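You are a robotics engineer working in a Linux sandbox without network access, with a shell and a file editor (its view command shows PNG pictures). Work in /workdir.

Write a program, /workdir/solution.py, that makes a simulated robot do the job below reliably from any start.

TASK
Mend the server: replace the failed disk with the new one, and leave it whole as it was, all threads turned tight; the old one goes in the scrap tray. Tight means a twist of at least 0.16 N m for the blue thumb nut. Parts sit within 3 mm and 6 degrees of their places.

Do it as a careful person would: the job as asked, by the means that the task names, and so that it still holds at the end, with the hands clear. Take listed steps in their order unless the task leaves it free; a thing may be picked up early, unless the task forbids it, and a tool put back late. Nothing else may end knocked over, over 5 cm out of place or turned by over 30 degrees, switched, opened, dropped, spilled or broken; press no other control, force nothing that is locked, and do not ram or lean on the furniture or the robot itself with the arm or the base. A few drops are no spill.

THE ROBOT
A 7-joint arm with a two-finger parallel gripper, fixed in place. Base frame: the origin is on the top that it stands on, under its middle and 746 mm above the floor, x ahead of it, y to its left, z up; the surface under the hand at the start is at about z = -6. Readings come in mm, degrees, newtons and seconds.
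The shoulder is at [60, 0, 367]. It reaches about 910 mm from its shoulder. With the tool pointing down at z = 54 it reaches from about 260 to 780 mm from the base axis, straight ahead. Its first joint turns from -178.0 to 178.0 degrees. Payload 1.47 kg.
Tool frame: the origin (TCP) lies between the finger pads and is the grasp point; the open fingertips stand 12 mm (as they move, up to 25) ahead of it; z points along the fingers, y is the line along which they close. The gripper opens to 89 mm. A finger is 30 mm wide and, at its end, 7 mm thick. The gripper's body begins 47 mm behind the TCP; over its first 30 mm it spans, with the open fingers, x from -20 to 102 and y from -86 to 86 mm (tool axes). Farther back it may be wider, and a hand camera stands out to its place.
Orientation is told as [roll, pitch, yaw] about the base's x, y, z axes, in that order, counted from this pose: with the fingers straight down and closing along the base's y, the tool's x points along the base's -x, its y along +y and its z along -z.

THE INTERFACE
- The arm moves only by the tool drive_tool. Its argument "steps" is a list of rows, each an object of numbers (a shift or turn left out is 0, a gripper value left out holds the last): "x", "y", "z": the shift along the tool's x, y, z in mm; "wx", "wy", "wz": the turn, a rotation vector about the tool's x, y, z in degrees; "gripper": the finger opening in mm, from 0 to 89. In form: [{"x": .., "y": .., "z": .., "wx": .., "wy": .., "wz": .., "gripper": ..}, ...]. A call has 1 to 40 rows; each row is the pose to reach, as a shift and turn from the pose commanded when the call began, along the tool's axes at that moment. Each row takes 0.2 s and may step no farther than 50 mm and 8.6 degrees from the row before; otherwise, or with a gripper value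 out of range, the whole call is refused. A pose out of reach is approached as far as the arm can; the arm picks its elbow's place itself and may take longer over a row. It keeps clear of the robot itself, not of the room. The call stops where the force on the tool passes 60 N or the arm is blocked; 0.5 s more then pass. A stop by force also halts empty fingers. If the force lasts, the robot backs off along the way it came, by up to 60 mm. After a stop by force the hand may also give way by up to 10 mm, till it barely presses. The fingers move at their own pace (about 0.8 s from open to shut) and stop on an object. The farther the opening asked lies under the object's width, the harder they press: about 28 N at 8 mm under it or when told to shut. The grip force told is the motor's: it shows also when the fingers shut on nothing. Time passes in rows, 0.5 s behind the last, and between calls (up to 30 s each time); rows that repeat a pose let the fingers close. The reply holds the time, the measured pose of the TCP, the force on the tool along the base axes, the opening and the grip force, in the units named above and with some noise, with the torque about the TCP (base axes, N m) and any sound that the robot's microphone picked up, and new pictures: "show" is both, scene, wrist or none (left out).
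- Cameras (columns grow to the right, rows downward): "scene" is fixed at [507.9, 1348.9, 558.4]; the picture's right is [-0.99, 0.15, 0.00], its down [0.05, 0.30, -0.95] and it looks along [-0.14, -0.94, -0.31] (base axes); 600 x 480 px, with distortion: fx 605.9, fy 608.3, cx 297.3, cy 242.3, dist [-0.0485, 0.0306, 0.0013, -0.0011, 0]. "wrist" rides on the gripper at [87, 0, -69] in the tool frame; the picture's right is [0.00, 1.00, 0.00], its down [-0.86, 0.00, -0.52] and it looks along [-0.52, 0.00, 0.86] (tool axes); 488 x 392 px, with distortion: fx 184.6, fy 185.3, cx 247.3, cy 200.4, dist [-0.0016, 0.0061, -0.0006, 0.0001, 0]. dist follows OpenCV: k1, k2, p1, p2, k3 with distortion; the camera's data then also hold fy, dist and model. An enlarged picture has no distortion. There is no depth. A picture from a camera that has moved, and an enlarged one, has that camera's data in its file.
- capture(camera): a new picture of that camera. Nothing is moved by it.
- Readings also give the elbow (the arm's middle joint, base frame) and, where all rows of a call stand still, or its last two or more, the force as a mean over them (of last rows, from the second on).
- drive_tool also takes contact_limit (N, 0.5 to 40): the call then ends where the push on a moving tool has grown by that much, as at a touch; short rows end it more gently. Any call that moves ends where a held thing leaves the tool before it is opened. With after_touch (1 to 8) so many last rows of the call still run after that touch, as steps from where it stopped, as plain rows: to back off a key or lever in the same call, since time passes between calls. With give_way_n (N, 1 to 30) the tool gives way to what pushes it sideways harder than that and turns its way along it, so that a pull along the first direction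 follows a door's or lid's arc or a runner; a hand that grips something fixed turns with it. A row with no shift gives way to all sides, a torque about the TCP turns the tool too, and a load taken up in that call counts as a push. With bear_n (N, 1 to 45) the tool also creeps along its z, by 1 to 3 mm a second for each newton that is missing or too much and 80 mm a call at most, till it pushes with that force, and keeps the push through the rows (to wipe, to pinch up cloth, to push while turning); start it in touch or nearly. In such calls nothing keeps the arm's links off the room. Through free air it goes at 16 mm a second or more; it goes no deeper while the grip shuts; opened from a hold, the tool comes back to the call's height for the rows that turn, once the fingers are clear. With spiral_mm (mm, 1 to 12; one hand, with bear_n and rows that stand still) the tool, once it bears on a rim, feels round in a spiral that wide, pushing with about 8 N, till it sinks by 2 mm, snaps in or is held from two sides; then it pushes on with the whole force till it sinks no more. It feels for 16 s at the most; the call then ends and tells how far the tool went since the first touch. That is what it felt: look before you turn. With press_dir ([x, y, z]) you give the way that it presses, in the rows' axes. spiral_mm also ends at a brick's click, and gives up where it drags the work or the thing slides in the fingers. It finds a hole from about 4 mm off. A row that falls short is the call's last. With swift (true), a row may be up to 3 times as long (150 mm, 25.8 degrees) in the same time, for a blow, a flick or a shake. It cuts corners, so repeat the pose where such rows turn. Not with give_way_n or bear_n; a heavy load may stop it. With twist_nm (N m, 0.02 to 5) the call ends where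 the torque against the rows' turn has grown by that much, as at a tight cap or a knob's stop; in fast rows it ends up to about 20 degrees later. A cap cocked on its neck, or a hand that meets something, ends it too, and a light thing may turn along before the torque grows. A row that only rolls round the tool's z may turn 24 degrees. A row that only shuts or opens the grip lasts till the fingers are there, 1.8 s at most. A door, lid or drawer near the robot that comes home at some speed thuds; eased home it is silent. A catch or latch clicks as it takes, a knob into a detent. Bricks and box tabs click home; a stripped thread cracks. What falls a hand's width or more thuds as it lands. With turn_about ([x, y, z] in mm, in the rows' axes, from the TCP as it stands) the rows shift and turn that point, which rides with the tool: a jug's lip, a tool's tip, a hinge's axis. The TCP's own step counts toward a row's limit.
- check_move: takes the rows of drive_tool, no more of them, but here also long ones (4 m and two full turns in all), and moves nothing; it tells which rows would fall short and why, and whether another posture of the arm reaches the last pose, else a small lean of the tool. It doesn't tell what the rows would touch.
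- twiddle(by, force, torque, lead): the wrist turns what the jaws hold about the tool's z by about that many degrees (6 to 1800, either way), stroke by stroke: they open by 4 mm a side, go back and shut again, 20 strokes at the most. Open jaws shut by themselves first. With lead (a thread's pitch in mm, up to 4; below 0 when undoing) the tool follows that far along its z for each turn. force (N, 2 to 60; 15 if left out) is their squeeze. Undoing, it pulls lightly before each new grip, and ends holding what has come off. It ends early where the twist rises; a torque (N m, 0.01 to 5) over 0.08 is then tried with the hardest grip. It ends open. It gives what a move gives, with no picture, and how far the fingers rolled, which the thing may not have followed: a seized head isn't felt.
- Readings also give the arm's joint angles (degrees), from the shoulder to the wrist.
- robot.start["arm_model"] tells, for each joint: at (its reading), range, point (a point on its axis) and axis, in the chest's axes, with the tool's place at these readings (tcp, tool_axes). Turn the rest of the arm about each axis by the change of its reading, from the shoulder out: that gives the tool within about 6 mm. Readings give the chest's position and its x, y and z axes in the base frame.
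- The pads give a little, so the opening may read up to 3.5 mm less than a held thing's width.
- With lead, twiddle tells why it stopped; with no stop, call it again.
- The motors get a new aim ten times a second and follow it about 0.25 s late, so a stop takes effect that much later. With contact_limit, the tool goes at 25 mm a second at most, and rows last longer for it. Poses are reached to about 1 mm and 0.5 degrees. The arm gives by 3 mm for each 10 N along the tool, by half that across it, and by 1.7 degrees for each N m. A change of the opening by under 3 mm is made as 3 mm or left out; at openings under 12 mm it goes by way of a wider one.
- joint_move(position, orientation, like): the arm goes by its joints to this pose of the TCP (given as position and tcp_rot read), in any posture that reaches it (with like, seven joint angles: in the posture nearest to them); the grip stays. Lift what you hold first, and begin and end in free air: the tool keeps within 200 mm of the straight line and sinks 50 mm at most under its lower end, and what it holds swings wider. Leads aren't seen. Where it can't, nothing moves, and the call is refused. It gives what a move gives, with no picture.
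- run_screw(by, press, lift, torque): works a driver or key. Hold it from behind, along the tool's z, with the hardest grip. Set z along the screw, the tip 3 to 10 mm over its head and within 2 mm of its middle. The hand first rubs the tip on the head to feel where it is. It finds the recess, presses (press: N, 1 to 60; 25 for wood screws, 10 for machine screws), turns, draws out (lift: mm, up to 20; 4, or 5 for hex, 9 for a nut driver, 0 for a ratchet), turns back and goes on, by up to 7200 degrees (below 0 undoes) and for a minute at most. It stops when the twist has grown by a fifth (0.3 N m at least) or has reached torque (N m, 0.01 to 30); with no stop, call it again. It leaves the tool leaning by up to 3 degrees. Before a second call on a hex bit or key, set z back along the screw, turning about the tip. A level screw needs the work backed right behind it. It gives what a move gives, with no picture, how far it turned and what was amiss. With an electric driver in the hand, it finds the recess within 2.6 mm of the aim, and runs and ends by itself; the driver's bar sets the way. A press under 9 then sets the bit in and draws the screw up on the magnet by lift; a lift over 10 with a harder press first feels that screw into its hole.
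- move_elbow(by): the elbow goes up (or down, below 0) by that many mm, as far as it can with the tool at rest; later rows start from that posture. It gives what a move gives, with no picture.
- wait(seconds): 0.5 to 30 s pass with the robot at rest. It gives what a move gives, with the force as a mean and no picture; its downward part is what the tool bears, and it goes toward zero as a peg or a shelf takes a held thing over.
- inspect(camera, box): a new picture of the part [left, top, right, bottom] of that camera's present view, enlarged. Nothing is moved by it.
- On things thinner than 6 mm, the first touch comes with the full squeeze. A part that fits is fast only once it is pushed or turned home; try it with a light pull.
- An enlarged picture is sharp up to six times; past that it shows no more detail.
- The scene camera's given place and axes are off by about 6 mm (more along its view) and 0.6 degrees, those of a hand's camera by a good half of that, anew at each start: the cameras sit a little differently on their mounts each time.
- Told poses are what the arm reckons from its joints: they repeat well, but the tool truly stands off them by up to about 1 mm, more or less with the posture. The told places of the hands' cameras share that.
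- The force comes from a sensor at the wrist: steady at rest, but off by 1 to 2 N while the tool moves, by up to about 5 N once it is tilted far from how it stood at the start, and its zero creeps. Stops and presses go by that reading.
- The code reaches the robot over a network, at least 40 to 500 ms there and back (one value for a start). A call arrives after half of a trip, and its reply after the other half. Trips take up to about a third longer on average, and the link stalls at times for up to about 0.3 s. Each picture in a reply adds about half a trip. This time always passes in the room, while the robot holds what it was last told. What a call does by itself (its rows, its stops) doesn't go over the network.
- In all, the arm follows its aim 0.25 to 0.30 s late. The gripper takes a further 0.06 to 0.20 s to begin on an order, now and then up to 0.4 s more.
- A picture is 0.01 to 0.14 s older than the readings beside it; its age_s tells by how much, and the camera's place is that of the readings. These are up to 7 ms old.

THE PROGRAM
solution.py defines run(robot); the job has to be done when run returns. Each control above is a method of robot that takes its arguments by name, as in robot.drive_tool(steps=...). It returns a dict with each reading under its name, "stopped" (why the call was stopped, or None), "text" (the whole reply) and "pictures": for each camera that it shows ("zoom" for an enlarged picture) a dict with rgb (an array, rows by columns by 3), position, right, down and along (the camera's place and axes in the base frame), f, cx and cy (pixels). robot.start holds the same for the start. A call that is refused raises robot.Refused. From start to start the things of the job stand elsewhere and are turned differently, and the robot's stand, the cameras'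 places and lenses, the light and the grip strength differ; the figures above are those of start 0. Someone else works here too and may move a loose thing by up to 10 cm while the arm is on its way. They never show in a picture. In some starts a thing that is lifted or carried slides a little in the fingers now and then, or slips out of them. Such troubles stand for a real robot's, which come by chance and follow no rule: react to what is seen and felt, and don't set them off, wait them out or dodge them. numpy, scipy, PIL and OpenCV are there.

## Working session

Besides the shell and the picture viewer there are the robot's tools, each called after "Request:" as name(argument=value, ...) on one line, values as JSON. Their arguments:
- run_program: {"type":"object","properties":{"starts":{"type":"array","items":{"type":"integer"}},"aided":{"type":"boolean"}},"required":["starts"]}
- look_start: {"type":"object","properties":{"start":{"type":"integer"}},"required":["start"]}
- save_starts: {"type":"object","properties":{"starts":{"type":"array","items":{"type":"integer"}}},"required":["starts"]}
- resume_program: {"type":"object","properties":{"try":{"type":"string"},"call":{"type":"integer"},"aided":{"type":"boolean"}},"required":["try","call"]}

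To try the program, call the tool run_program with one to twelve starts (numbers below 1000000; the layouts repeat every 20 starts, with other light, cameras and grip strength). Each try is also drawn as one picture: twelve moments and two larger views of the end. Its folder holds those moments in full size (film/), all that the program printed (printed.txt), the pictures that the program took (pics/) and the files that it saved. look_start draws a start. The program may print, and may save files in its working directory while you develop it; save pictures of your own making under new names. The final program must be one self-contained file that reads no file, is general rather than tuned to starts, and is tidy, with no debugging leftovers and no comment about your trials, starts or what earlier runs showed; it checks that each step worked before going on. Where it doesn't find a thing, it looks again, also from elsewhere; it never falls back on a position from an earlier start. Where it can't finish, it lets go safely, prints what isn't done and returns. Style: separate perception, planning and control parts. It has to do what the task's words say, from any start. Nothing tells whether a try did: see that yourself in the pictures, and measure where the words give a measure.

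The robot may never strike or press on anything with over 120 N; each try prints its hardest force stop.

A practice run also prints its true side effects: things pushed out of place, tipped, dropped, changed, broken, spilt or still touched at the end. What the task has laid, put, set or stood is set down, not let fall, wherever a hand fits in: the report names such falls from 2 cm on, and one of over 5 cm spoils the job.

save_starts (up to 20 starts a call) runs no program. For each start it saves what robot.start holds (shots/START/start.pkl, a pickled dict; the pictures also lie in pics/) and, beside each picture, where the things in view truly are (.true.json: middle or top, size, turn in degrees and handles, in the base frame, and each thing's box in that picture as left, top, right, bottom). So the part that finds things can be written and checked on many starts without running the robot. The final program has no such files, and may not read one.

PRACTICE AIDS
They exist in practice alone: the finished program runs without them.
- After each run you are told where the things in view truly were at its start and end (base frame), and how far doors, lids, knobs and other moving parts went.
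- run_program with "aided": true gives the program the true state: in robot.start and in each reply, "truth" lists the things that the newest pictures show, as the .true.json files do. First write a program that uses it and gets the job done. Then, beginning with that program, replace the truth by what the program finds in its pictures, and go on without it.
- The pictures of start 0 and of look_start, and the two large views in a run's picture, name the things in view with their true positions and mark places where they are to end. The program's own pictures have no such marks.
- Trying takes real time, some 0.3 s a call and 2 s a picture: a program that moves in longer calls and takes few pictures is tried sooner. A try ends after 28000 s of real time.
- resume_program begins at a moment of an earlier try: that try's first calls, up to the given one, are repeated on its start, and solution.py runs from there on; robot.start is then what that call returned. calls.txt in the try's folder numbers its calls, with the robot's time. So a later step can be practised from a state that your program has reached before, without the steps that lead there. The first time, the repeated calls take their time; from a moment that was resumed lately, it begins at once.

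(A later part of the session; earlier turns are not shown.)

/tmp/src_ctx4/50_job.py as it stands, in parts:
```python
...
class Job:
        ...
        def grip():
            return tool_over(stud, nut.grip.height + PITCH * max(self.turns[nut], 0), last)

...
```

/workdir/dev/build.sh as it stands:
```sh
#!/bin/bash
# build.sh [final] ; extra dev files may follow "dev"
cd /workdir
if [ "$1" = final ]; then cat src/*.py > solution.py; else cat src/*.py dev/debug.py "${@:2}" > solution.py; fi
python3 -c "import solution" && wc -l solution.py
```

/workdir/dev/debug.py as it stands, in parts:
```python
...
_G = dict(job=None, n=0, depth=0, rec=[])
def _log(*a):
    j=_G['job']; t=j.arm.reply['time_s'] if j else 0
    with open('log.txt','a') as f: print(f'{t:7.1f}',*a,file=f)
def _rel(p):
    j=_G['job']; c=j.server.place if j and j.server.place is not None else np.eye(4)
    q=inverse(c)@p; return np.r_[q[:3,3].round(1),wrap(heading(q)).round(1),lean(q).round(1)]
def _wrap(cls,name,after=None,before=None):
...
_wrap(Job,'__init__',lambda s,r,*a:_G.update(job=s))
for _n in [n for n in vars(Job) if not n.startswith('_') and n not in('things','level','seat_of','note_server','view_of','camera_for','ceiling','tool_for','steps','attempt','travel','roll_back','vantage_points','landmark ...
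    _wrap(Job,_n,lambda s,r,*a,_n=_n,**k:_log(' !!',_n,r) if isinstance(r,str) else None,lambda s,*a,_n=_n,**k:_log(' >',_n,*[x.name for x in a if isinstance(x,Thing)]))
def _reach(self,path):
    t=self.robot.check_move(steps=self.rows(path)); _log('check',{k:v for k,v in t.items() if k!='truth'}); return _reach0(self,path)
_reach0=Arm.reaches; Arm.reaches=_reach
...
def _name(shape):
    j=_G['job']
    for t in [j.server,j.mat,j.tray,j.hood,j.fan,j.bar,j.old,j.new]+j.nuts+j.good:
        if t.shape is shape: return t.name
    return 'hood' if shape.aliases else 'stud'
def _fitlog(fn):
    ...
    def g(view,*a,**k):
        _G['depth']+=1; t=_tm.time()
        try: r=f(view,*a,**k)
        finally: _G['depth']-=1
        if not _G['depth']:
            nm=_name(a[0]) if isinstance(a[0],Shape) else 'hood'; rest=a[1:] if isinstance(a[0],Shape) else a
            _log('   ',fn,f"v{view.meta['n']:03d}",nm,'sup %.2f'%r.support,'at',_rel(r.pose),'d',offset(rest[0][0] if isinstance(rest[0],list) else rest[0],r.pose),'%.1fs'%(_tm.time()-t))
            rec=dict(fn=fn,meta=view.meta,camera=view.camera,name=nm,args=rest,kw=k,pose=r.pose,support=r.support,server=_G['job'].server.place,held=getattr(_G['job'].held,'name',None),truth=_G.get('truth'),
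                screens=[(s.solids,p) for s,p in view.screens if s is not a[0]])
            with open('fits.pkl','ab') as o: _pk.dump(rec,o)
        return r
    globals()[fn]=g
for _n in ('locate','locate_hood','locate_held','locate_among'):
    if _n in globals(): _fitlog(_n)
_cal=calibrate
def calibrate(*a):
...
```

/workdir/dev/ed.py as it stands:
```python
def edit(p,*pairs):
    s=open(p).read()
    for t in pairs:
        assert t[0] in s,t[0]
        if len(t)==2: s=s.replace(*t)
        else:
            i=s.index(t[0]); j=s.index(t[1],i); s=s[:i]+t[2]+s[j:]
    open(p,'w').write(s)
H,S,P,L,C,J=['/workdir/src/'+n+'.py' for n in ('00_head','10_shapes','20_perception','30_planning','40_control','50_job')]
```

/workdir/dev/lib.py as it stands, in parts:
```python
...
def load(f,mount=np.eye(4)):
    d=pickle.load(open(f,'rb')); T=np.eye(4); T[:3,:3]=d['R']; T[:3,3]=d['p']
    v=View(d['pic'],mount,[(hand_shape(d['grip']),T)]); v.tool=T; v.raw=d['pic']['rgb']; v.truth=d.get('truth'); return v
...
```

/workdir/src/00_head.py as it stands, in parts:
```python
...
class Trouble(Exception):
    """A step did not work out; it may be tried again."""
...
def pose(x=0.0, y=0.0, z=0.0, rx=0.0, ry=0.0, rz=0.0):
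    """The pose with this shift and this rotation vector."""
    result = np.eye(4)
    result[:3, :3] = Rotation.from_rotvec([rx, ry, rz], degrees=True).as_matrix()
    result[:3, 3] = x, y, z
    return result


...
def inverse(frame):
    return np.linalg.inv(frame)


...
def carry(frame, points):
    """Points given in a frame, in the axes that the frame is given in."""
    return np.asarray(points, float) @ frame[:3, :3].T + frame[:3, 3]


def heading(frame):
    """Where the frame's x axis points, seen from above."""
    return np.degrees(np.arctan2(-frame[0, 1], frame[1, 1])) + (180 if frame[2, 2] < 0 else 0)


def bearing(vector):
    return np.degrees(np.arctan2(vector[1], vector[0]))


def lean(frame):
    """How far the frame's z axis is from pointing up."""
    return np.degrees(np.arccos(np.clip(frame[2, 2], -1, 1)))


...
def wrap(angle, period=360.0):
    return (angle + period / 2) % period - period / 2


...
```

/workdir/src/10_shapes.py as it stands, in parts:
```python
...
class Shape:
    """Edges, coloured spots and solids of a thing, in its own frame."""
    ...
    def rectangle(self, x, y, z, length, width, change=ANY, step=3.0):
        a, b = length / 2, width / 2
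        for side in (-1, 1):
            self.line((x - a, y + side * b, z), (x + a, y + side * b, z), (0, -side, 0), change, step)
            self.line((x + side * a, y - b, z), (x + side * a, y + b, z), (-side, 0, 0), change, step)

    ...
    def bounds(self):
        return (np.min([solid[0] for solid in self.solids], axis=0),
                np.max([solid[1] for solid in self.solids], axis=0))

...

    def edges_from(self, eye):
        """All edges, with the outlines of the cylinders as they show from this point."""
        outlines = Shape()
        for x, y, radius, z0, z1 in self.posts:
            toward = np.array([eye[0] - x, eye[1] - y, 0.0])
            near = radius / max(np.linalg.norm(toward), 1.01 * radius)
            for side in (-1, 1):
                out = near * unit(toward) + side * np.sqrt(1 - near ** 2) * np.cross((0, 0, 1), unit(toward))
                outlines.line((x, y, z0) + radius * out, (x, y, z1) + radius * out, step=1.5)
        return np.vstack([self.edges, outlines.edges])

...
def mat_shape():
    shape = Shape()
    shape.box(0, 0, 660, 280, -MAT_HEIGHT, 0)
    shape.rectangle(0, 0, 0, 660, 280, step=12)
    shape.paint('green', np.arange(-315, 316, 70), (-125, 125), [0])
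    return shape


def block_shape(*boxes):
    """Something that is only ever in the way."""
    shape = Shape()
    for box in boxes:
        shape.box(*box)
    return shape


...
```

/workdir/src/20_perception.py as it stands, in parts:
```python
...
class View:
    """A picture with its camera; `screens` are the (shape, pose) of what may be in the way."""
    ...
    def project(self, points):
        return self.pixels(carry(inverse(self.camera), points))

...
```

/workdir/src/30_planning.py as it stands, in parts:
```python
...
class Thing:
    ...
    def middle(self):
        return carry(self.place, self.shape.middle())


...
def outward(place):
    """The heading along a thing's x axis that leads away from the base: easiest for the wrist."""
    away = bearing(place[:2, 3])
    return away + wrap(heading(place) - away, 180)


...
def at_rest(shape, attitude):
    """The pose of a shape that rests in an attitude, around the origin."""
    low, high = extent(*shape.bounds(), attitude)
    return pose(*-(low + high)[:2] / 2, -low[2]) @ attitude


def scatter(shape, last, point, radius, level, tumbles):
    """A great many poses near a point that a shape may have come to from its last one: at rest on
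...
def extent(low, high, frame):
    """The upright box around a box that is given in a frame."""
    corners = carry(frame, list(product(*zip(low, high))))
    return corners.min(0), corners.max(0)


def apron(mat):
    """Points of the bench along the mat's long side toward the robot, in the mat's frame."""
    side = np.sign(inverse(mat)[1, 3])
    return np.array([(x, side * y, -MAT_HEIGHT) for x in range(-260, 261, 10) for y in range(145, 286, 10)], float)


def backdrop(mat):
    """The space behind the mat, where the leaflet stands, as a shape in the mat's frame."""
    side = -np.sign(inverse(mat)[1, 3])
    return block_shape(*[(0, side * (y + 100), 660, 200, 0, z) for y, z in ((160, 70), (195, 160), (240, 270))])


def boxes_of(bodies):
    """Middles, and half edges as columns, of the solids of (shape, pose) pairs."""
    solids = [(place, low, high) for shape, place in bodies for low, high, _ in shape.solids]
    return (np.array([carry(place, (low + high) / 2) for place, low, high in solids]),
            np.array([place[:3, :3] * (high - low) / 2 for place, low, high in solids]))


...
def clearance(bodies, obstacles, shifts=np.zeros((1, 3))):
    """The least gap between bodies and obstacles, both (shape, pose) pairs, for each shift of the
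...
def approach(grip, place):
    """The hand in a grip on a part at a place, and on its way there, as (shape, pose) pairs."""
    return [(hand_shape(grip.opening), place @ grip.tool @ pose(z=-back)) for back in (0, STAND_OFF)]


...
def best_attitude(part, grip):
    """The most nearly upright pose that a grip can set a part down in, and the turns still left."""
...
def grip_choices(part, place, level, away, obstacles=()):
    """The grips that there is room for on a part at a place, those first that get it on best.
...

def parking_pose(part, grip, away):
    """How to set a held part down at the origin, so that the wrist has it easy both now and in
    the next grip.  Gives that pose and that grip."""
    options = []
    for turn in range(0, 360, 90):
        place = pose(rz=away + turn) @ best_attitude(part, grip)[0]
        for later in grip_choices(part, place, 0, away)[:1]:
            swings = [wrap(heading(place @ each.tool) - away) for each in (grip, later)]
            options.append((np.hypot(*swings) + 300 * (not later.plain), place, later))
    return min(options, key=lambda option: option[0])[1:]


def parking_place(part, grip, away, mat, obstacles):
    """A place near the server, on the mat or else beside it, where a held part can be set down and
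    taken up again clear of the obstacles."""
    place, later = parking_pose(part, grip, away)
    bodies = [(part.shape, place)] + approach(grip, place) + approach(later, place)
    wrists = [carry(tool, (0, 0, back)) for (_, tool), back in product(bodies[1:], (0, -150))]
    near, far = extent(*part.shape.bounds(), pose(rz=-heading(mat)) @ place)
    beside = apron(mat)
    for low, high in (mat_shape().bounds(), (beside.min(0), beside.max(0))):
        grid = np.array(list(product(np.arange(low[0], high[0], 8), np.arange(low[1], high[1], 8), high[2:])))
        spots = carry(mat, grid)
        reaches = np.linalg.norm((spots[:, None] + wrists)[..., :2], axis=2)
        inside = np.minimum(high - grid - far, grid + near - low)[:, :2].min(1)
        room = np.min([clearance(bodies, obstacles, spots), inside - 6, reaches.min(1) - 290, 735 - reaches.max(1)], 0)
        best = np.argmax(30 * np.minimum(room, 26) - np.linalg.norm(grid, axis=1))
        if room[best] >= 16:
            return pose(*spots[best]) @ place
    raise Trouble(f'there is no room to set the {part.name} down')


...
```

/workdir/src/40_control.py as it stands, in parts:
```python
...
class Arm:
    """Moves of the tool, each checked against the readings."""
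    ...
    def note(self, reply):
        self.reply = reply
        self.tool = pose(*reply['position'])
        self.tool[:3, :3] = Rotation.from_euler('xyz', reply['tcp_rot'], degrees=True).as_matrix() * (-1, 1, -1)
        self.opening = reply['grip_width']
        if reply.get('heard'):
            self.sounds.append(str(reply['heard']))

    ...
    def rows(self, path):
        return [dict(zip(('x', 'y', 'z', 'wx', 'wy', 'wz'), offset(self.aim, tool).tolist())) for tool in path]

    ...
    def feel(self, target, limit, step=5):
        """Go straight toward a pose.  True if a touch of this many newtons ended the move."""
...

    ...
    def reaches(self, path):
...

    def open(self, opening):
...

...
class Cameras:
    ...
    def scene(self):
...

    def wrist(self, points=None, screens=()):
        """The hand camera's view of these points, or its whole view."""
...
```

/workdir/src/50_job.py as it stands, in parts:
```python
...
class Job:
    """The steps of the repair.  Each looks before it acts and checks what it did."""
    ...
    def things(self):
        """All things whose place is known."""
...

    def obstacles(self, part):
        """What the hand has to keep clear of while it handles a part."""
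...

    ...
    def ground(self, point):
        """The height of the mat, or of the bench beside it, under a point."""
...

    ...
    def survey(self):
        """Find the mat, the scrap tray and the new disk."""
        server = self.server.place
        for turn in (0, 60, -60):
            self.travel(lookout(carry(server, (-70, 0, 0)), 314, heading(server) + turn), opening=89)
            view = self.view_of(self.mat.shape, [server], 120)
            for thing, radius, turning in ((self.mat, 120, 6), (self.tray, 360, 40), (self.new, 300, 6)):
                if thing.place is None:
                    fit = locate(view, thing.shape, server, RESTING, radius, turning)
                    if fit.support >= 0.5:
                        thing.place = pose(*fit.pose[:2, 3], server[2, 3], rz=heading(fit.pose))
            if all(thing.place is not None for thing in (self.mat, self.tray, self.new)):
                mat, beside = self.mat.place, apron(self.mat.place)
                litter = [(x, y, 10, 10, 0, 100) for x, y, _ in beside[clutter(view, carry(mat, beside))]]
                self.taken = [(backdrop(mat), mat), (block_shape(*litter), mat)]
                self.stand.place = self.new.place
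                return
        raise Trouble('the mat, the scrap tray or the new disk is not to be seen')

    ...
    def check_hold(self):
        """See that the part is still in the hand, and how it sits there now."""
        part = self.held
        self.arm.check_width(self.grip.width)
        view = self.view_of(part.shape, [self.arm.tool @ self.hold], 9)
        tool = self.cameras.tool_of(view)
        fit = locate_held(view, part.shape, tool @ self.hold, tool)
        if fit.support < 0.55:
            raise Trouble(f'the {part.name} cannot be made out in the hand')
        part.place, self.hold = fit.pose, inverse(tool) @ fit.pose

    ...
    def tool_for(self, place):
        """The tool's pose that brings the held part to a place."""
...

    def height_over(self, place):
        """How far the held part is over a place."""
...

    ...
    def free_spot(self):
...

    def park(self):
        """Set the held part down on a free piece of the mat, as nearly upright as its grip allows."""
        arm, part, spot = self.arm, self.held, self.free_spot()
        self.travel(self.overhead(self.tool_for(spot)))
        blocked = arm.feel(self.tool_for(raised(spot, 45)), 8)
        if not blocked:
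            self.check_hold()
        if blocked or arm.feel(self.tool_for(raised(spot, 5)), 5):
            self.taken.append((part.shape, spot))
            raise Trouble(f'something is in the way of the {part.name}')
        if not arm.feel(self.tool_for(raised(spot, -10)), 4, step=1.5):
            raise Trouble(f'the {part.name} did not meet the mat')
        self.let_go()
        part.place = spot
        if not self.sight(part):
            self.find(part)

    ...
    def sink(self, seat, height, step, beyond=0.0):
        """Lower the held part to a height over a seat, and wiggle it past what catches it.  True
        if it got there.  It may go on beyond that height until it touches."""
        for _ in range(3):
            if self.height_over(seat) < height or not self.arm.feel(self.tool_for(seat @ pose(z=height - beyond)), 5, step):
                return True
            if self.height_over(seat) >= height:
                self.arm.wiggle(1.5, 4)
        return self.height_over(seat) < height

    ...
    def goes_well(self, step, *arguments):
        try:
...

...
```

```bash
cd /workdir && python3 - <<'EOF'
exec(open('/workdir/dev/ed.py').read())
edit(J,("""            if self.height_over(seat) < height or not self.arm.feel(self.tool_for(seat @ pose(z=height - beyond)), 5, step):
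""","""            target = self.tool_for(seat @ pose(z=height - beyond))
            if self.height_over(seat) < height or not self.arm.feel(target, 5, step):
"""))
edit('/workdir/dev/debug.py',("'sight_mounted')]","'sight_mounted','obstacles','looks_of','look_down_on','haunts','overhead','stays','free_spot','choose_grip')]"),
("def _reach(self","""def _gd(g): return f"w{g.width} {'plain' if g.plain else 'OTHER'} at {g.tool[:3,3].round()} z {g.tool[:3,2].round(2)} x {g.tool[:3,0].round(2)}"
_wrap(Job,'choose_grip',lambda s,r,p:_log('  GRIP',p.name,r if isinstance(r,str) else _gd(r),_rel(p.place)))
_wrap(Job,'free_spot',lambda s,r:_log('  SPOT',s.held.name,r if isinstance(r,str) else _rel(r)))
def _reach(self"""),
("    t=self.robot.check_move(steps=self.rows(path)); _log('check',{k:v for k,v in t.items() if k!='truth'}); return _reach0(self,path)","    t=self.robot.check_move(steps=self.rows(path)); _log('check',t['text'][:200].replace('\\n','|')); return 'every row is in reach' in t['text']"),
("        if not _G['depth']:\n","""        if fn=='locate_anywhere':
            nm=_name(a[0]); _log('   ',fn,f"v{view[0].meta['n']:03d}",nm,'sup %.2f'%r.support,'at',_rel(r.pose@pose(*a[0].middle())),'%.1fs'%(_tm.time()-t))
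            with open('hunts.pkl','ab') as o: _pk.dump(dict(name=nm,scatter=_G['scatter'],pose=r.pose,support=r.support,truth=_G.get('truth'),server=_G['job'].server.place,places={t.name:t.place for t in _G['job'].things()+[_G['job'].mat]},
                views=[dict(meta=v.meta,camera=v.camera,screens=[(s.solids,p) for s,p in v.screens if s is not a[0]]) for v in view]),o)
        elif not _G['depth']:
"""),
("'locate_among'):","'locate_among','locate_anywhere'):"),
("_cal=calibrate","_sc=scatter\ndef scatter(shape,*a,**k):\n    _G['scatter']=(a,k); return _sc(shape,*a,**k)\n_cal=calibrate"))
EOF
dev/build.sh final; cat > dev/t15.py <<'EOF'
import sys,time; sys.path.insert(0,'/workdir')
exec(''.join(open(f).read() for f in sorted(__import__('glob').glob('/workdir/src/*.py'))))
np.set_printoptions(suppress=True,precision=1,linewidth=200)
import pickle
class R:
    start=pickle.load(open('/workdir/shots/0/start.pkl','rb'))
def job(bx,by):
    j=Job(R); case=inverse(pose(bx,by,0,rz=30)); j.note(j.server,pose(*case[:3,3],rz=outward(case)))
    j.mat.place=case@pose(0,10); j.tray.place=case@pose(255,-10); j.new.place=j.stand.place=case@pose(150,-20)
    j.taken=[(backdrop(j.mat.place),j.mat.place),(block_shape(),j.mat.place)]; return j,case
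def rel(case,p): q=inverse(case)@p; return f"{q[:2,3].round()}h{wrap(heading(q)):.0f}l{lean(q):.0f}"
def choose(j,p): 
    g=grip_choices(p,p.place,j.ground(p.middle()),bearing(p.middle()),[] if p.mounted else j.obstacles(p)); return g[0] if g else None
if __name__=='__main__':
  for bx,by in ((-385,-88),(-503,-313),(385,-313),(503,-88),(450,-200)):
    j,case=job(bx,by); out=[]; t=time.time()
    for p in j.nuts+j.covers:
        j.grip=choose(j,p); j.held=p; p.mounted=False; assert j.grip.plain; p.place=j.free_spot(); j.held=None; out.append(rel(case,p.place))
    print((bx,by),*out,[choose(j,p).plain for p in j.nuts+j.covers+[j.new]],f'{time.time()-t:.1f}s')
    for p in [j.nuts[0]]+j.covers+[j.new]:
        home=p.place; out=[]
        for att,_ in ATTITUDES[1:]:
          for yaw in (0,90):
            p.place=pose(*carry(case,(0,-200,-6)),rz=heading(case)+yaw)@at_rest(p.shape,att); s=''
            for k in range(5):
                j.grip=choose(j,p)
                if j.grip is None: s+='G'; break
                if j.grip.plain: s=str(k); break
                j.held=p
                try: p.place=j.free_spot()
                except Exception as e: s+='R' if isinstance(e,Trouble) else 'E'; break
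                finally: j.held=None
                s+='.'
            out.append(s)
        print('   ',p.name,*out); p.place=home
EOF
python3 dev/t15.py
```

```text
1879 solution.pyTraceback (most recent call last):
  File "/workdir/dev/t15.py", line 18, in <module>
    j.grip=choose(j,p); j.held=p; p.mounted=False; assert j.grip.plain; p.place=j.free_spot(); j.held=None; out.append(rel(case,p.place))
                                                                                ~~~~~~~~~~~^^
  File "<string>", line 1558, in free_spot
  File "<string>", line 984, in parking_place
Trouble: there is no room to set the clamp bar down
```

```bash
cd /workdir && cat > /tmp/a.py <<'EOF'
__name__='x'
exec(open('/workdir/dev/t15.py').read())
for bx,by in ((-385,-88),(-503,-313),(385,-313),(503,-88),(450,-200),(-450,-200),(-385,-313),(-503,-88)):
    j,case=job(bx,by); out=[]; t=time.time()
    for p in j.nuts+j.covers:
        j.grip=choose(j,p); j.held=p; p.mounted=False; assert j.grip.plain
        try: p.place=j.free_spot()
        except Trouble: out.append('NONE'); continue
        j.held=None; out.append(rel(case,p.place))
    print(bx,by,*out)
EOF
python3 /tmp/a.py; python3 - <<'EOF'
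import json,glob,numpy as np
for s in range(20):
    f=glob.glob(f'/workdir/shots/{s}/pics/*scene.true.json')
    d=json.load(open(f[0]))
    if s==0: print(str(d)[:700])
EOF
sed -n '/^def hand_boxes/,/^def tipping/p' /tmp/src_ctx5/30_planning.py
```

```text
-385 -88 [  -4. -187.]h0l0 [  52. -187.]h0l0 [ 156. -203.]h0l0 [-108. -227.]h0l0 NONE
-503 -313 [-210.    6.]h0l0 [-210.  -66.]h0l0 [-202.   14.]h0l0 [  -4. -195.]h0l0 [ 156. -179.]h0l0
385 -313 [-162.    6.]h-180l0 [-162.  -66.]h-180l0 [-178.   14.]h-180l0 [  -4. -195.]h-180l0 [-164. -179.]h-180l0
503 -88 [-162.   14.]h-180l0 [-162.  -58.]h-180l0 [-178.   22.]h-180l0 [  -4. -195.]h-180l0 [ 156. -179.]h-180l0
450 -200 [-162.    6.]h-180l0 [-162.  -66.]h-180l0 [-178.   14.]h-180l0 [  -4. -195.]h-180l0 [-164. -179.]h-180l0
-450 -200 [-210.    6.]h0l0 [-266.   62.]h0l0 [  -4. -203.]h0l0 [-146.  -82.]h0l0 [-130.   78.]h0l0
-385 -313 [-210.    6.]h0l0 [-266.    6.]h0l0 [-226.    6.]h0l0 [  -4. -195.]h0l0 [ 156. -179.]h0l0
-503 -88 [-210.   38.]h0l0 [-138.  -90.]h0l0 [-210.   38.]h0l0 [  -4. -195.]h0l0 [ 156. -179.]h0l0
{'time_s': 0.0, 'things': [{'name': 'silver hood', 'centre': [389.0, 300.0, 124.0], 'size': [148.0, 86.0, 81.0], 'yaw': -126.0, 'tilt': 0, 'foot_top_z': [84.0, 165.0], 'box': [236, 258, 315, 325]}, {'name': 'new disk', 'centre': [284.0, 191.0, 54.0], 'size': [7.0, 70.0, 108.0], 'yaw': -126.0, 'tilt': 0, 'foot_top_z': [0.0, 108.0], 'box': [315, 268, 337, 318]}, {'name': 'blue thumb nut', 'centre': [423.0, 347.0, 157.0], 'size': [25.0, 25.0, 14.0], 'yaw': 155.0, 'tilt': 0, 'foot_top_z': [150.0, 164.0], 'box': [254, 273, 268, 284]}, {'name': 'blue thumb nut', 'centre': [354.0, 253.0, 156.0], 'size': [25.0, 25.0, 14.0], 'yaw': -91.0, 'tilt': 0, 'foot_top_z': [149.0, 163.0], 'box': [285, 254, 298
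def hand_boxes(tool, opening):
    return [extent(low, high, tool) for low, high, _ in hand_shape(opening, whole=True).solids]


def clearance(boxes, blocks, shifts=np.zeros((1, 3))):
    """How far the boxes stay from those blocks that reach up to them, for each shift."""
    return np.min([np.full(len(shifts), 99.0)]
                  + [np.maximum(shifts + box[0] - block[1], block[0] - shifts - box[1])[:, :2].max(1)
                     for box, block in product(boxes, blocks) if box[0][2] < block[1][2] + 10], axis=0)


def parking_place(part, camera, mat, blocks):
    """A place near the server, on the mat or else beside it, where a part and the hand on it are
    clear of the blocks (given in the mat's frame)."""
    turn = pose(rz=camera - heading(mat))
    boxes = [extent(*part.shape.bounds(), turn)]
    boxes += hand_boxes(tool_over(turn, part.grip.height, heading(turn)), part.grip.opening)
    beside = apron(mat)
    for low, high in (mat_shape().bounds(), (beside.min(0), beside.max(0))):
        spots = np.array(list(product(np.arange(low[0], high[0], 5), np.arange(low[1], high[1], 5), high[2:])))
        reach = np.linalg.norm(carry(mat, spots)[:, :2], axis=1)
        room = [clearance(boxes, blocks, spots), reach - 290, 735 - reach]
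        for near, far in boxes:
            overhang = (5, 5) if near[2] < 10 else (200, 60)
            room.append((np.minimum(high - spots - far, spots + near - low)[:, :2] + overhang).min(1))
        room = np.min(room, axis=0)
        best = np.argmax(30 * np.minimum(room, 22) - np.linalg.norm(spots, axis=1))
        if room[best] >= 16:
            return mat @ pose(*spots[best]) @ turn
    raise Trouble(f'there is no room to set the {part.name} down')


def tipping_path(tray, hold, side, last_tilt):
```

```bash
cd /workdir && python3 - <<'EOF'
exec(open('/workdir/dev/ed.py').read())
edit(S,("    def edges_from(self, eye):",'''    def hull(self):
        """The box around the shape, as a shape."""
        shape = Shape()
        shape.solids = [(*self.bounds(), False)]
        return shape

    def edges_from(self, eye):'''))
edit(L,("    bodies = [(part.shape, place)] + approach","    bodies = [(part.shape.hull(), place)] + approach"),
("    near, far = extent(*part.shape.bounds(), pose(rz=-heading(mat)) @ place)\n",
 """    corners = np.array([extent(low, high, pose(rz=-heading(mat)) @ where)
                        for shape, where in bodies for low, high, _ in shape.solids])
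    footprint = corners[corners[:, 0, 2] < 10].reshape(-1, 3)
"""),
("        inside = np.minimum(high - grid - far, grid + near - low)[:, :2].min(1)\n","        inside = np.minimum(high - grid - footprint.max(0), grid + footprint.min(0) - low)[:, :2].min(1)\n"),
("inside - 6, reaches.min(1) - 290, 735 - reaches.max(1)], 0)","inside + 10, reaches.min(1) - 280, 740 - reaches.max(1)], 0)"),
("np.minimum(room, 26)","np.minimum(room, 22)"))
edit(J,('''        part = self.held
        return parking_place(part, self.grip, heading(self.server.place), self.mat.place, self.obstacles(part))
''','''        others = [(thing.shape.hull(), thing.place) for thing in self.things() if thing is not self.held]
        return parking_place(self.held, self.grip, heading(self.server.place), self.mat.place, others + self.taken)
'''),("self.taken.append((part.shape, spot))","self.taken.append((part.shape.hull(), spot))"))
EOF
python3 /tmp/a.py; for r in runs/022_start2{0,1,2,3,4,5}; do grep -A6 "> let_go" $r/log.txt | grep locate_among | head -5 | sed 's/.* at \[ *//; s/\].*//' | awk '{printf "(%d,%d) ",$1,$2}'; echo; done
```

```text
-385 -88 [  -4. -179.]h0l0 [  52. -179.]h0l0 [ 164. -195.]h0l0 [-108. -211.]h0l0 NONE
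-503 -313 [-218.    6.]h0l0 [-146.  -90.]h0l0 [-178.   94.]h0l0 [-250.  -74.]h0l0 [  -4. -179.]h0l0
385 -313 [-170.    6.]h-180l0 [-170.   70.]h-180l0 [-178.  -74.]h-180l0 [  -4. -195.]h-180l0 [-164. -211.]h-180l0
503 -88 [-170.    6.]h-180l0 [-170.   70.]h-180l0 [-178.  -74.]h-180l0 [  -4. -195.]h-180l0 [ 156. -179.]h-180l0
450 -200 [-170.    6.]h-180l0 [-170.   70.]h-180l0 [-178.  -74.]h-180l0 [  -4. -195.]h-180l0 [-164. -211.]h-180l0
-450 -200 [-218.    6.]h0l0 [-146.  -90.]h0l0 [-178.   94.]h0l0 [  -4. -195.]h0l0 [ 156. -179.]h0l0
-385 -313 [-218.    6.]h0l0 [-146.  -90.]h0l0 [-178.   94.]h0l0 [  -4. -195.]h0l0 [ 156. -179.]h0l0
-503 -88 [-218.   14.]h0l0 [-146.  -90.]h0l0 [-178.   94.]h0l0 [  -4. -195.]h0l0 [ 156. -179.]h0l0
(159,-10) (-155,-100) (173,-90) (164,70) (-4,184) 
(-160,96) (160,100) (-224,12) (0,-193) (160,-182) 
(160,-11) (161,53) (169,-92) (0,194) (-160,-100) 
(159,-9) (159,-76) (171,68) (1,194) (-160,-100) 
(-160,95) (161,98) (-225,14) (0,-195) (161,-183) 
(155,-6) (161,59) (1,194) (-163,194) (-159,-100) 
```

```bash
cd /workdir && python3 - <<'EOF'
exec(open('/workdir/dev/ed.py').read())
edit(L,('def backdrop(mat):','def boxes_of','''def backdrop(mat):
    """Shape and pose of the space behind the mat, where the leaflet leans back."""
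    far_side = mat @ pose(rz=180 * (inverse(mat)[1, 3] > 0))
    return block_shape((0, 100, 660, 200, 0, 300)), far_side @ pose(y=168, rx=-25)


'''))
edit(J,("[(backdrop(mat), mat), ","[backdrop(mat), "))
edit('/workdir/dev/t15.py',("(backdrop(j.mat.place),j.mat.place)","backdrop(j.mat.place)"),
("def rel(","""import json,glob
def bases():
    for s in range(20):
        T={t['name']:t for t in json.load(open(glob.glob(f'/workdir/shots/{s}/pics/*scene.true.json')[0]))['things']}
        if 'new disk' not in T: continue
        h,n=np.array(T['silver hood']['centre']),np.array(T['new disk']['centre']); c=pose(*h[:2],rz=bearing(n-h)+7.6)
        yield tuple(inverse(c)[:2,3].round())
def rel("""),("((-385,-88),(-503,-313),(385,-313),(503,-88),(450,-200))","list(bases())[:6]"))
edit('/tmp/a.py',("((-385,-88),(-503,-313),(385,-313),(503,-88),(450,-200),(-450,-200),(-385,-313),(-503,-88))","bases()"))
EOF
python3 /tmp/a.py | sed 's/h[-0-9]*l0//g; s/\.//g; s/  */ /g'; python3 dev/t15.py | grep -v np.float
```

```text
4720 -1360 [-170 6] [-170 70] [-178 -74] [ -4 -195] [142 110]
-4220 -3110 [-146 94] [-218 6] [-218 -74] [-250 86] [158 110]
4990 -1640 [-170 6] [-170 70] [-178 -74] [ -4 -195] [142 110]
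5020 -1330 [-170 6] [-170 70] [-178 -74] [ -4 -195] [142 110]
-4670 -1850 [-146 94] [-218 6] [ -4 -195] [-250 86] [-146 -90]
5050 -2590 [-170 -18] [-170 -82] [ -4 -195] [-172 -195] [142 110]
4870 -1260 [-170 6] [-170 70] [-178 -74] [ -4 -195] [142 110]
-4390 -2430 [-146 94] [-218 6] [ -4 -195] [-250 86] [-146 -90]
-4590 -2350 [-146 94] [-218 6] [-210 -66] [-250 86] [158 110]
3990 -2630 [-170 6] [-170 70] [-178 -74] [ -4 -195] [142 110]
4720 -2340 [-170 6] [-170 70] [-178 -74] [ -4 -195] [142 110]
3980 -2550 [-170 6] [-170 70] [-178 -74] [ -4 -195] [142 110]
4980 -1440 [-170 6] [-170 70] [-178 -74] [ -4 -195] [142 110]
-4250 -3130 [-146 94] [-218 6] [-218 -74] [-250 86] [158 110]
-4710 -840 [-146 94] [-202 94] [ -4 -195] [ 164 -195] [-146 -90]
5000 -1460 [-170 6] [-170 70] [-178 -74] [ -4 -195] [142 110]
4860 -1330 [-170 6] [-170 70] [-178 -74] [ -4 -195] [142 110]
4240 -2660 [-170 6] [-170 70] [-178 -74] [ -4 -195] [142 110]
4500 -1200 [-170 6] [-170 70] [-178 -74] [ -4 -195] [142 110]
3840 -2690 [-170 6] [-170 70] [-178 -74] [ -4 -195] [142 110]
    first thumb nut G G G G G G G G G G
    hood 1 R 1 1 R R 2 2 2 2
    fan deck 1 1 1 1 2 2 2 R 2 2
    clamp bar R R 1 1 G .R G G G G
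    new disk R G 1 G R R 1 1 G 1
    first thumb nut G G G G G G G G G G
    hood 1 1 1 1 2 2 R R 2 2
    fan deck 1 1 1 1 2 2 R R 2 2
    clamp bar 1 1 1 1 2 2 R R 2 2
    new disk 1 2 1 1 2 2 1 1 G 1
    first thumb nut G G G G G G G G G G
    hood 1 R 1 1 R R 2 2 2 2
    fan deck 1 1 1 1 2 2 2 R 2 2
    clamp bar R R 1 1 G .R G G G G
    new disk R G 1 G R R 1 1 G 1
    first thumb nut G G G G G G G G G G
    hood 1 R 1 1 R R 2 2 2 2
    fan deck 1 1 1 1 2 2 2 R 2 2
    clamp bar R R 1 1 G .R G G G G
    new disk 1 G 1 G R R 1 1 G 1
    first thumb nut G G G G G G G G G G
    hood 1 1 1 1 2 2 R R 2 2
    fan deck R R .R R G .R G G G G
    clamp bar R R R R G G G G G G
    new disk G G G G G G G G G G
    first thumb nut G G G G G G G G G G
    hood 1 1 1 1 2 2 2 2 2 R
    fan deck .R R R R G .R G G G G
    clamp bar R R R R G G G G G G
    new disk G G G G G G G G G G
```

```bash
cd /workdir && cat > /tmp/b.py <<'EOF'
__name__='x'
exec(open('/workdir/dev/t15.py').read())
ims=[]
for s in range(20):
    st=pickle.load(open(f'/workdir/shots/{s}/start.pkl','rb')); v=View(st['pictures']['scene'])
    T={t['name']:t for t in json.load(open(glob.glob(f'/workdir/shots/{s}/pics/*scene.true.json')[0]))['things']}
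    h,n=np.array(T['silver hood']['centre']),np.array(T['new disk']['centre']); c=pose(*h[:2],rz=bearing(n-h)+7.6)
    X,Y=np.meshgrid(np.arange(-700,700,4.),np.arange(400,-700,-4.)); P=np.dstack([X,Y,0*X-6]).reshape(-1,3)
    im=cv2.remap(np.asarray(st['pictures']['scene']['rgb']),v.project(carry(c,P)).reshape(*X.shape,2).astype(np.float32),None,cv2.INTER_LINEAR)
    cv2.rectangle(im,((700-330)//4,(400+135)//4),((700+330)//4,(400+400)//4),(255,0,0),1); ims.append(im[:,:,::-1])
    print(s,[(k,carry(inverse(c),t['centre'])[:2].round().tolist()) for k,t in T.items() if 'centre' in t and not any(w in k for w in ('disk','nut','hood','tray','server','fan','bar','case'))])
cv2.imwrite('/workdir/pics/a.png',np.vstack([np.hstack(ims[i:i+5]) for i in range(0,20,5)]))
EOF
python3 /tmp/b.py
```

```text
0 []
1 []
2 []
3 []
4 []
5 []
6 []
7 []
8 []
9 []
10 []
11 []
12 []
13 []
14 []
15 []
16 []
17 []
18 []
19 []
```

View /workdir/pics/a.png

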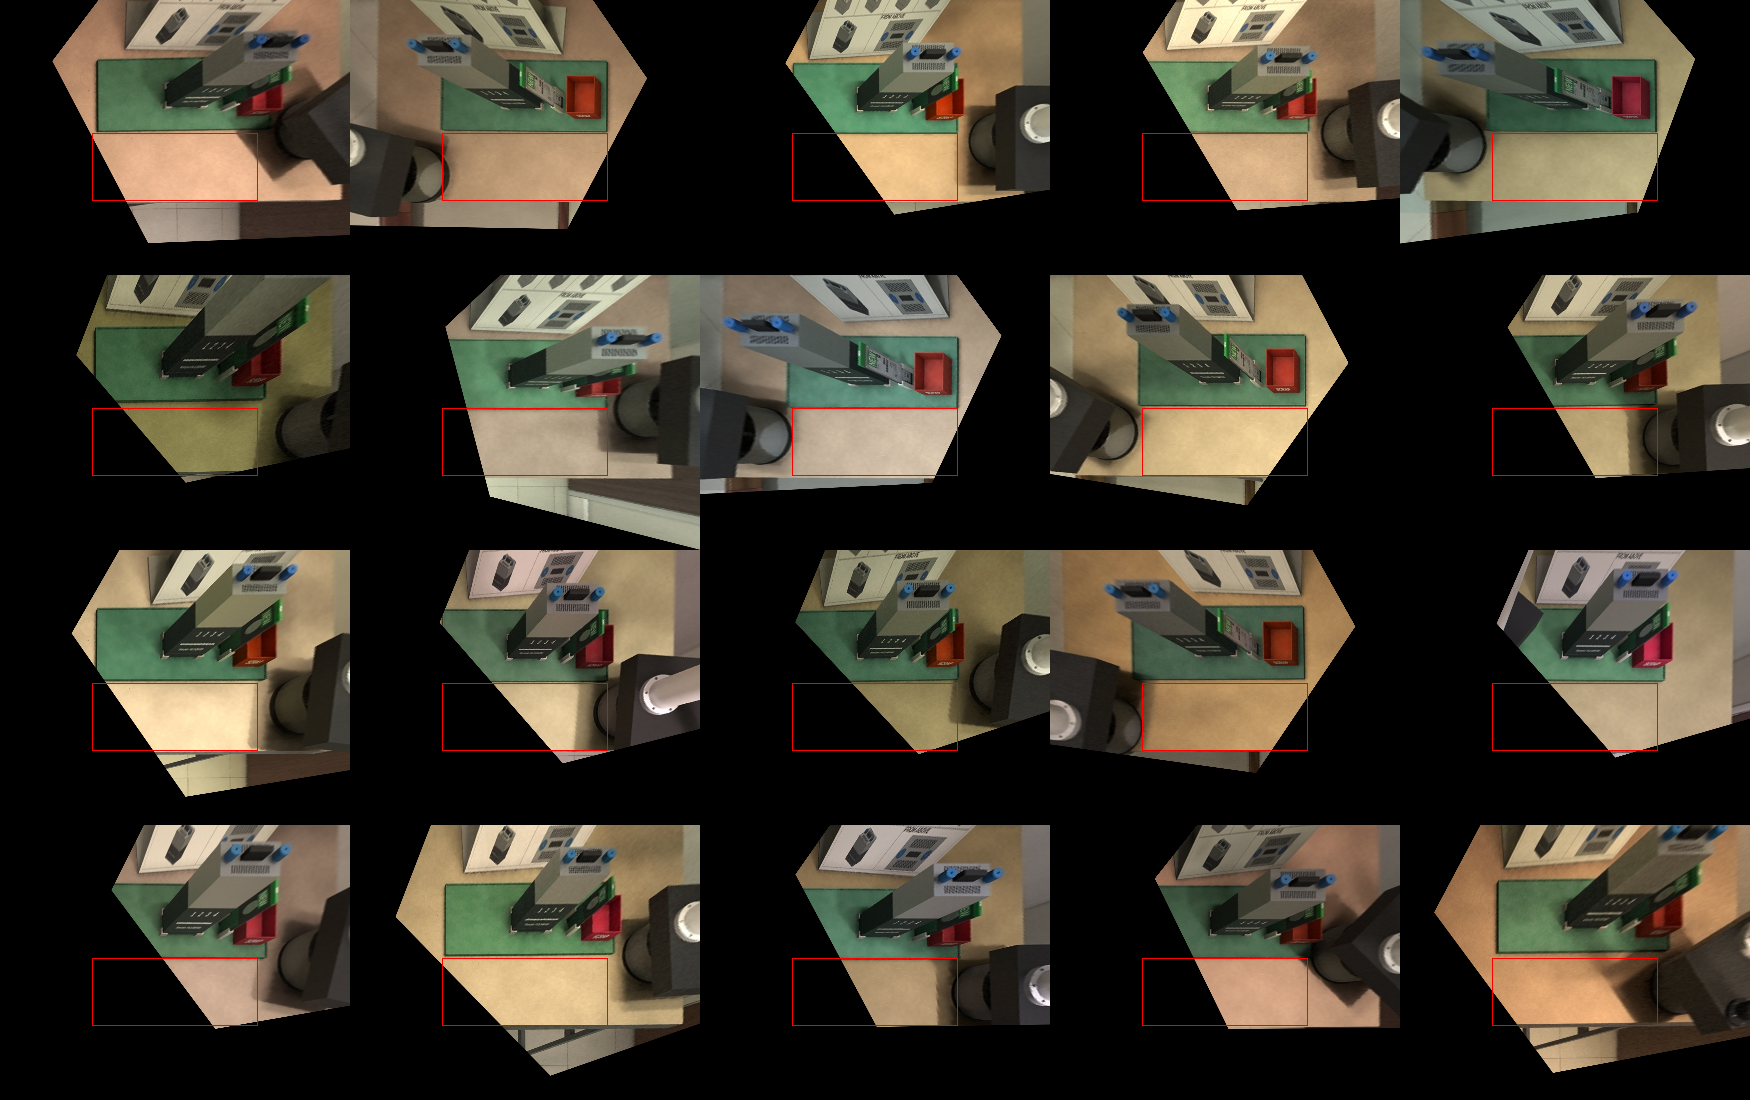

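```bash
cd /workdir && python3 - <<'EOF'
exec(open('/workdir/dev/ed.py').read())
edit(L,("for x in range(-260, 261, 10) for y in range(145, 286, 10)]","for x in range(-320, 321, 10) for y in range(145, 356, 10)]"),
('def parking_pose(','def tipping_path','''def parking_poses(part, grip, away):
    """The ways to set a held part down at the origin, each with the grip that takes it up again;
    those first that are easiest for the wrist."""
    options = []
    for turn in range(0, 360, 45):
        place = pose(rz=away + turn) @ best_attitude(part, grip)[0]
        for later in grip_choices(part, place, 0, away)[:1]:
            swings = [wrap(heading(place @ each.tool) - away) for each in (grip, later)]
            if max(np.abs(swings)) < 100:
                options.append((np.hypot(*swings) + 300 * (not later.plain), place, later))
    return [option[1:] for option in sorted(options, key=lambda option: option[0])]


def parking_place(part, grip, away, mat, obstacles):
    """A place near the server, on the mat or else beside it, where a held part can be set down and
    taken up again clear of the obstacles."""
    beside = apron(mat)
    areas = mat_shape().bounds(), (beside.min(0), beside.max(0))
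    for (place, later), (low, high) in product(parking_poses(part, grip, away), areas):
        hands = approach(grip, place) + approach(later, place)
        bodies = hands + [(part.shape.hull(), place)]
        corners = np.array([extent(*solid[:2], pose(rz=-heading(mat)) @ where)
                            for shape, where in bodies for solid in shape.solids])
        footprint = corners[corners[:, 0, 2] < 10].reshape(-1, 3)
        grid = np.array(list(product(np.arange(low[0], high[0], 8), np.arange(low[1], high[1], 8), high[2:])))
        inside = np.minimum(high - grid - footprint.max(0), grid + footprint.min(0) - low)[:, :2].min(1)
        spots = carry(mat, grid)
        wrists = [carry(tool, (0, 0, back)) for (_, tool), back in product(hands, (0, -150))]
        reach = np.linalg.norm((spots[:, None] + wrists)[..., :2], axis=2)
        room = np.min([clearance(bodies, obstacles, spots), inside + 10, reach.min(1) - 280, 740 - reach.max(1)], 0)
        best = np.argmax(30 * np.minimum(room, 22) - np.linalg.norm(grid, axis=1))
        if room[best] >= 16:
            return pose(*spots[best]) @ place
    raise Trouble(f'there is no room to set the {part.name} down')


'''))
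edit('/workdir/dev/t15.py',("p.place=pose(*carry(case,(0,-200,-6)),rz=heading(case)+yaw)","p.place=pose(*(carry(case,(-60*np.sign(bx),-300,-6)) if p is j.new else home[:3,3]),rz=heading(case)+yaw)"),("[j.nuts[0]]+j.covers+[j.new]:","j.covers+[j.new]:"))
EOF
time python3 dev/t15.py | grep -v np.float
```

```text
    hood 2 1 1 1 2 2 2 2 2 2
    fan deck 1 1 1 1 2 2 2 2 2 2
    clamp bar 1 2 1 1 2 3 2 3 2 3
    new disk 1 1 1 1 2 2 1 1 1 1
    hood 1 1 1 1 2 2 2 2 2 2
    fan deck 1 2 1 2 2 3 2 2 2 2
    clamp bar 1 2 1 1 2 3 2 3 2 3
    new disk 1 1 1 1 2 2 1 1 1 1
    hood 2 1 1 1 2 2 2 2 2 2
    fan deck 1 1 1 1 2 2 2 2 2 2
    clamp bar 1 2 1 1 2 3 2 3 2 3
    new disk 1 1 1 1 2 2 1 1 1 1
    hood 2 1 1 1 2 2 2 2 2 2
    fan deck 1 1 1 1 2 2 2 2 2 2
    clamp bar 1 2 1 1 2 3 2 3 2 3
    new disk 1 1 1 1 2 2 1 1 1 1
    hood 1 1 1 1 2 2 2 2 2 2
    fan deck 1 2 1 1 2 2 2 2 2 2
    clamp bar 1 1 1 1 2 2 2 2 2 2
    new disk G 2 G 1 2 2 1 1 G 1
    hood 1 1 1 1 2 2 2 2 2 2
    fan deck 2 1 1 1 2 2 2 2 2 2
    clamp bar 1 2 1 1 2 3 2 3 2 3
    new disk G 2 G 1 2 2 1 1 G 1
real	3m11.878s
user	3m6.444s
sys	0m2.980s
```

```bash
cd /workdir && cat > dev/x3.py <<'EOF'

# ---- experiment: forced drops
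_X=dict(rng=None,at=None,done=set(),k=0,tr=0)
PICK=3; AMONG=range(8); STOP=True
def _order(j,part):
    back=j.new.mounted
    return {j.hood:7 if back else 0,j.fan:6 if back else 1,j.bar:5 if back else 2,j.old:3,j.new:4}.get(part)
def _arm_drop(j,*a):
    if _X['rng'] is None:
        _X['rng']=np.random.default_rng(int(abs(j.robot.start['pictures']['scene']['position'][0])*10)); _X['todo']=set(_X['rng'].choice(AMONG,PICK,replace=False).tolist())
    k=_order(j,j.held); _X['at']=None
    if k in _X['todo']:
        _X['todo'].remove(k); _X['at']=j.arm.reply['time_s']+_X['rng'].uniform(2,11)+(3 if k==3 else 0); _log('DROP armed',k,_X['at'])
_wrap(Job,'lift',None,_arm_drop)
_send1=Arm.send
def _send2(self,rows,**k):
    if _X['at'] is not None and _G['job'].held:
        t=self.reply['time_s']+0.3; last=np.zeros(3)
        for i,row in enumerate(rows):
            p=np.array([row.get(a,0) for a in 'xyz']); t+=max(0.2,np.linalg.norm(p-last)/25 if 'contact_limit' in k else 0); last=p
            if t>_X['at']:
                _X['at']=None; w=self.opening
                rows=[dict(r) for r in rows[:i+3]]; rows[i]['gripper']=min(w+16,89)
                try: _send1(self,rows,**k)
                except Trouble: pass
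                self.note(self.robot.wait(seconds=0.5))
                _send1(self,[{'gripper':max(w-12,0)}])
                raise Trouble('FORCED '+_G['job'].held.name)
    return _send1(self,rows,**k)
Arm.send=_send2
def _attempt(self,step,*a):
    if STOP and _X['rng'] is not None and not _X['todo']: return False
    self.in_work=None
    for _ in range(3):
        self.goes_well(self.straighten)
        if self.goes_well(step,*a): return True
        if not any(self.goes_well(self.recover) for _ in range(2)): return False
    return False
Job.attempt=_attempt
_pr=print
def print(*a,**k):
    if a and str(a[0]).startswith('Not done'): a=('ALL DROPS HANDLED' if not _X['todo'] and _X.get('ok') else a[0][:50],)
    _pr(*a,**k)
_wrap(Job,'attempt',lambda s,r,*a:_X.update(ok=True) if r is True and _X['rng'] is not None and not _X['todo'] else None)
EOF
dev/build.sh dev dev/x3.py
```

```text
2012 solution.py
```

Request:
run_program(starts=[0,1,2], aided=true)

```text
start 0: the program ran to its end; ended at 753 s after 366 calls; force stops 0; side effects: nas failed was dropped, not set down; picture: runs/025_start0/film.png
truly, at the start (base frame, mm): silver hood middle [389.0, 300.0, 124.0], turned -126.0 degrees; new disk middle [284.0, 191.0, 54.0], turned -126.0 degrees; blue thumb nut middle [423.0, 347.0, 157.0], turned 155.0 degrees; blue thumb nut middle [354.0, 253.0, 156.0], turned -91.0 degrees; scrap tray top [230.0, 100.0, 4.0], turned -126.0 degrees; server case middle [389.0, 300.0, 80.0], turned -126.0 degrees; small green work tray middle [397.0, 294.0, 11.0], turned -126.0 degrees
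truly, at the end (base frame, mm): yellow clamp bar middle [397.0, 124.0, 5.0], turned -126.0 degrees; twin fan deck middle [334.0, 549.0, 1.0], turned -126.0 degrees; silver hood middle [236.0, 413.0, 34.0], turned -126.0 degrees; good disk middle [409.0, 329.0, 68.0], turned -126.0 degrees; good disk middle [395.0, 310.0, 68.0], turned -126.0 degrees; new disk middle [284.0, 191.0, 54.0], turned -126.0 degrees; good disk middle [367.0, 271.0, 68.0], turned -126.0 degrees; blue thumb nut middle [532.0, 472.0, 7.0], turned -94.0 degrees; blue thumb nut middle [551.0, 388.0, 7.0], turned -103.0 degrees; failed disk middle [321.0, -70.0, 4.0], turned 107.0 degrees
Trouble: something is in the way of the first thumb nut.
Trouble: something is in the way of the first thumb nut.
Trouble: FORCED fan deck.
Trouble: FORCED clamp bar.
Trouble: FORCED failed disk.
Trouble: the arm fell short of its aim.
Trouble: the arm fell short of its aim.
Not done: scrap the failed disk; fit the new disk;
t 753.0

start 1: the program ran to its end; ended at 952 s after 532 calls; force stops 0; side effects: none; picture: runs/025_start1/film.png
truly, at the start (base frame, mm): silver hood middle [400.0, -339.0, 122.0], turned -77.0 degrees; new disk middle [415.0, -489.0, 52.0], turned -77.0 degrees; blue thumb nut middle [386.0, -282.0, 153.0], turned -77.0 degrees; blue thumb nut middle [413.0, -395.0, 153.0], turned -77.0 degrees; scrap tray top [449.0, -589.0, 2.0], turned -77.0 degrees; server leaflet middle [668.0, -217.0, 124.0], turned -81.0 degrees; server case middle [400.0, -339.0, 78.0], turned -77.0 degrees; small green work tray middle [409.0, -337.0, 9.0], turned -77.0 degrees
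truly, at the end (base frame, mm): yellow clamp bar middle [401.0, -339.0, 125.0], turned -76.0 degrees; twin fan deck middle [401.0, -339.0, 137.0], turned -77.0 degrees; silver hood middle [355.0, -127.0, 38.0], turned -76.0 degrees; good disk middle [392.0, -304.0, 66.0], turned -77.0 degrees; good disk middle [397.0, -327.0, 66.0], turned -77.0 degrees; new disk middle [403.0, -351.0, 66.0], turned -77.0 degrees; good disk middle [408.0, -374.0, 66.0], turned -77.0 degrees; blue thumb nut middle [458.0, -175.0, 5.0], turned 32.0 degrees; blue thumb nut middle [439.0, -123.0, 5.0], turned 170.0 degrees; failed disk middle [447.0, -589.0, 5.0], turned 173.0 degrees; scrap tray top [449.0, -589.0, 2.0], turned -77.0 degrees; server case middle [400.0, -339.0, 78.0], turned -77.0 degrees; small green work tray middle [410.0, -337.0, 9.0], turned -77.0 degrees; server leaflet middle [668.0, -217.0, 124.0], turned -81.0 degrees; scrap tray middle [449.0, -589.0, 13.0], turned -77.0 degrees
Trouble: the arm fell short of its aim.
Trouble: FORCED failed disk.
Trouble: FORCED new disk.
Trouble: FORCED fan deck.
ALL DROPS HANDLED
t 951.9

start 2: the program ran to its end; ended at 816 s after 457 calls; force stops 0; side effects: none; picture: runs/025_start2/film.png
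truly, at the start (base frame, mm): silver hood middle [501.0, -157.0, 130.0], turned -179.0 degrees; new disk middle [351.0, -139.0, 59.0], turned -179.0 degrees; blue thumb nut middle [559.0, -157.0, 162.0], turned 2.0 degrees; blue thumb nut middle [443.0, -158.0, 162.0], turned -99.0 degrees; scrap tray top [246.0, -150.0, 9.0], turned -179.0 degrees; server leaflet middle [565.0, -434.0, 132.0], turned -176.0 degrees; server case middle [501.0, -157.0, 85.0], turned -179.0 degrees; scrap tray middle [246.0, -150.0, 20.0], turned -179.0 degrees; small green work tray middle [501.0, -167.0, 16.0], turned -179.0 degrees
truly, at the end (base frame, mm): yellow clamp bar middle [501.0, -157.0, 132.0], turned -179.0 degrees; twin fan deck middle [501.0, -157.0, 144.0], turned -179.0 degrees; silver hood middle [499.0, 34.0, 39.0], turned -179.0 degrees; good disk middle [537.0, -156.0, 73.0], turned -179.0 degrees; good disk middle [513.0, -157.0, 73.0], turned -179.0 degrees; new disk middle [489.0, -157.0, 73.0], turned -179.0 degrees; good disk middle [465.0, -158.0, 73.0], turned -179.0 degrees; blue thumb nut middle [714.0, -90.0, 12.0], turned 134.0 degrees; blue thumb nut middle [667.0, -234.0, 12.0], turned -91.0 degrees; failed disk middle [245.0, -158.0, 13.0], turned -112.0 degrees; scrap tray top [246.0, -150.0, 9.0], turned -179.0 degrees; server case middle [501.0, -157.0, 85.0], turned -179.0 degrees; small green work tray middle [501.0, -167.0, 16.0], turned -179.0 degrees; server leaflet middle [565.0, -434.0, 132.0], turned -176.0 degrees; scrap tray middle [246.0, -150.0, 20.0], turned -179.0 degrees
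Trouble: something is in the way of the first thumb nut.
Trouble: something is in the way of the first thumb nut.
Trouble: FORCED hood.
Trouble: FORCED fan deck.
Trouble: FORCED fan deck.
ALL DROPS HANDLED
t 815.8
```

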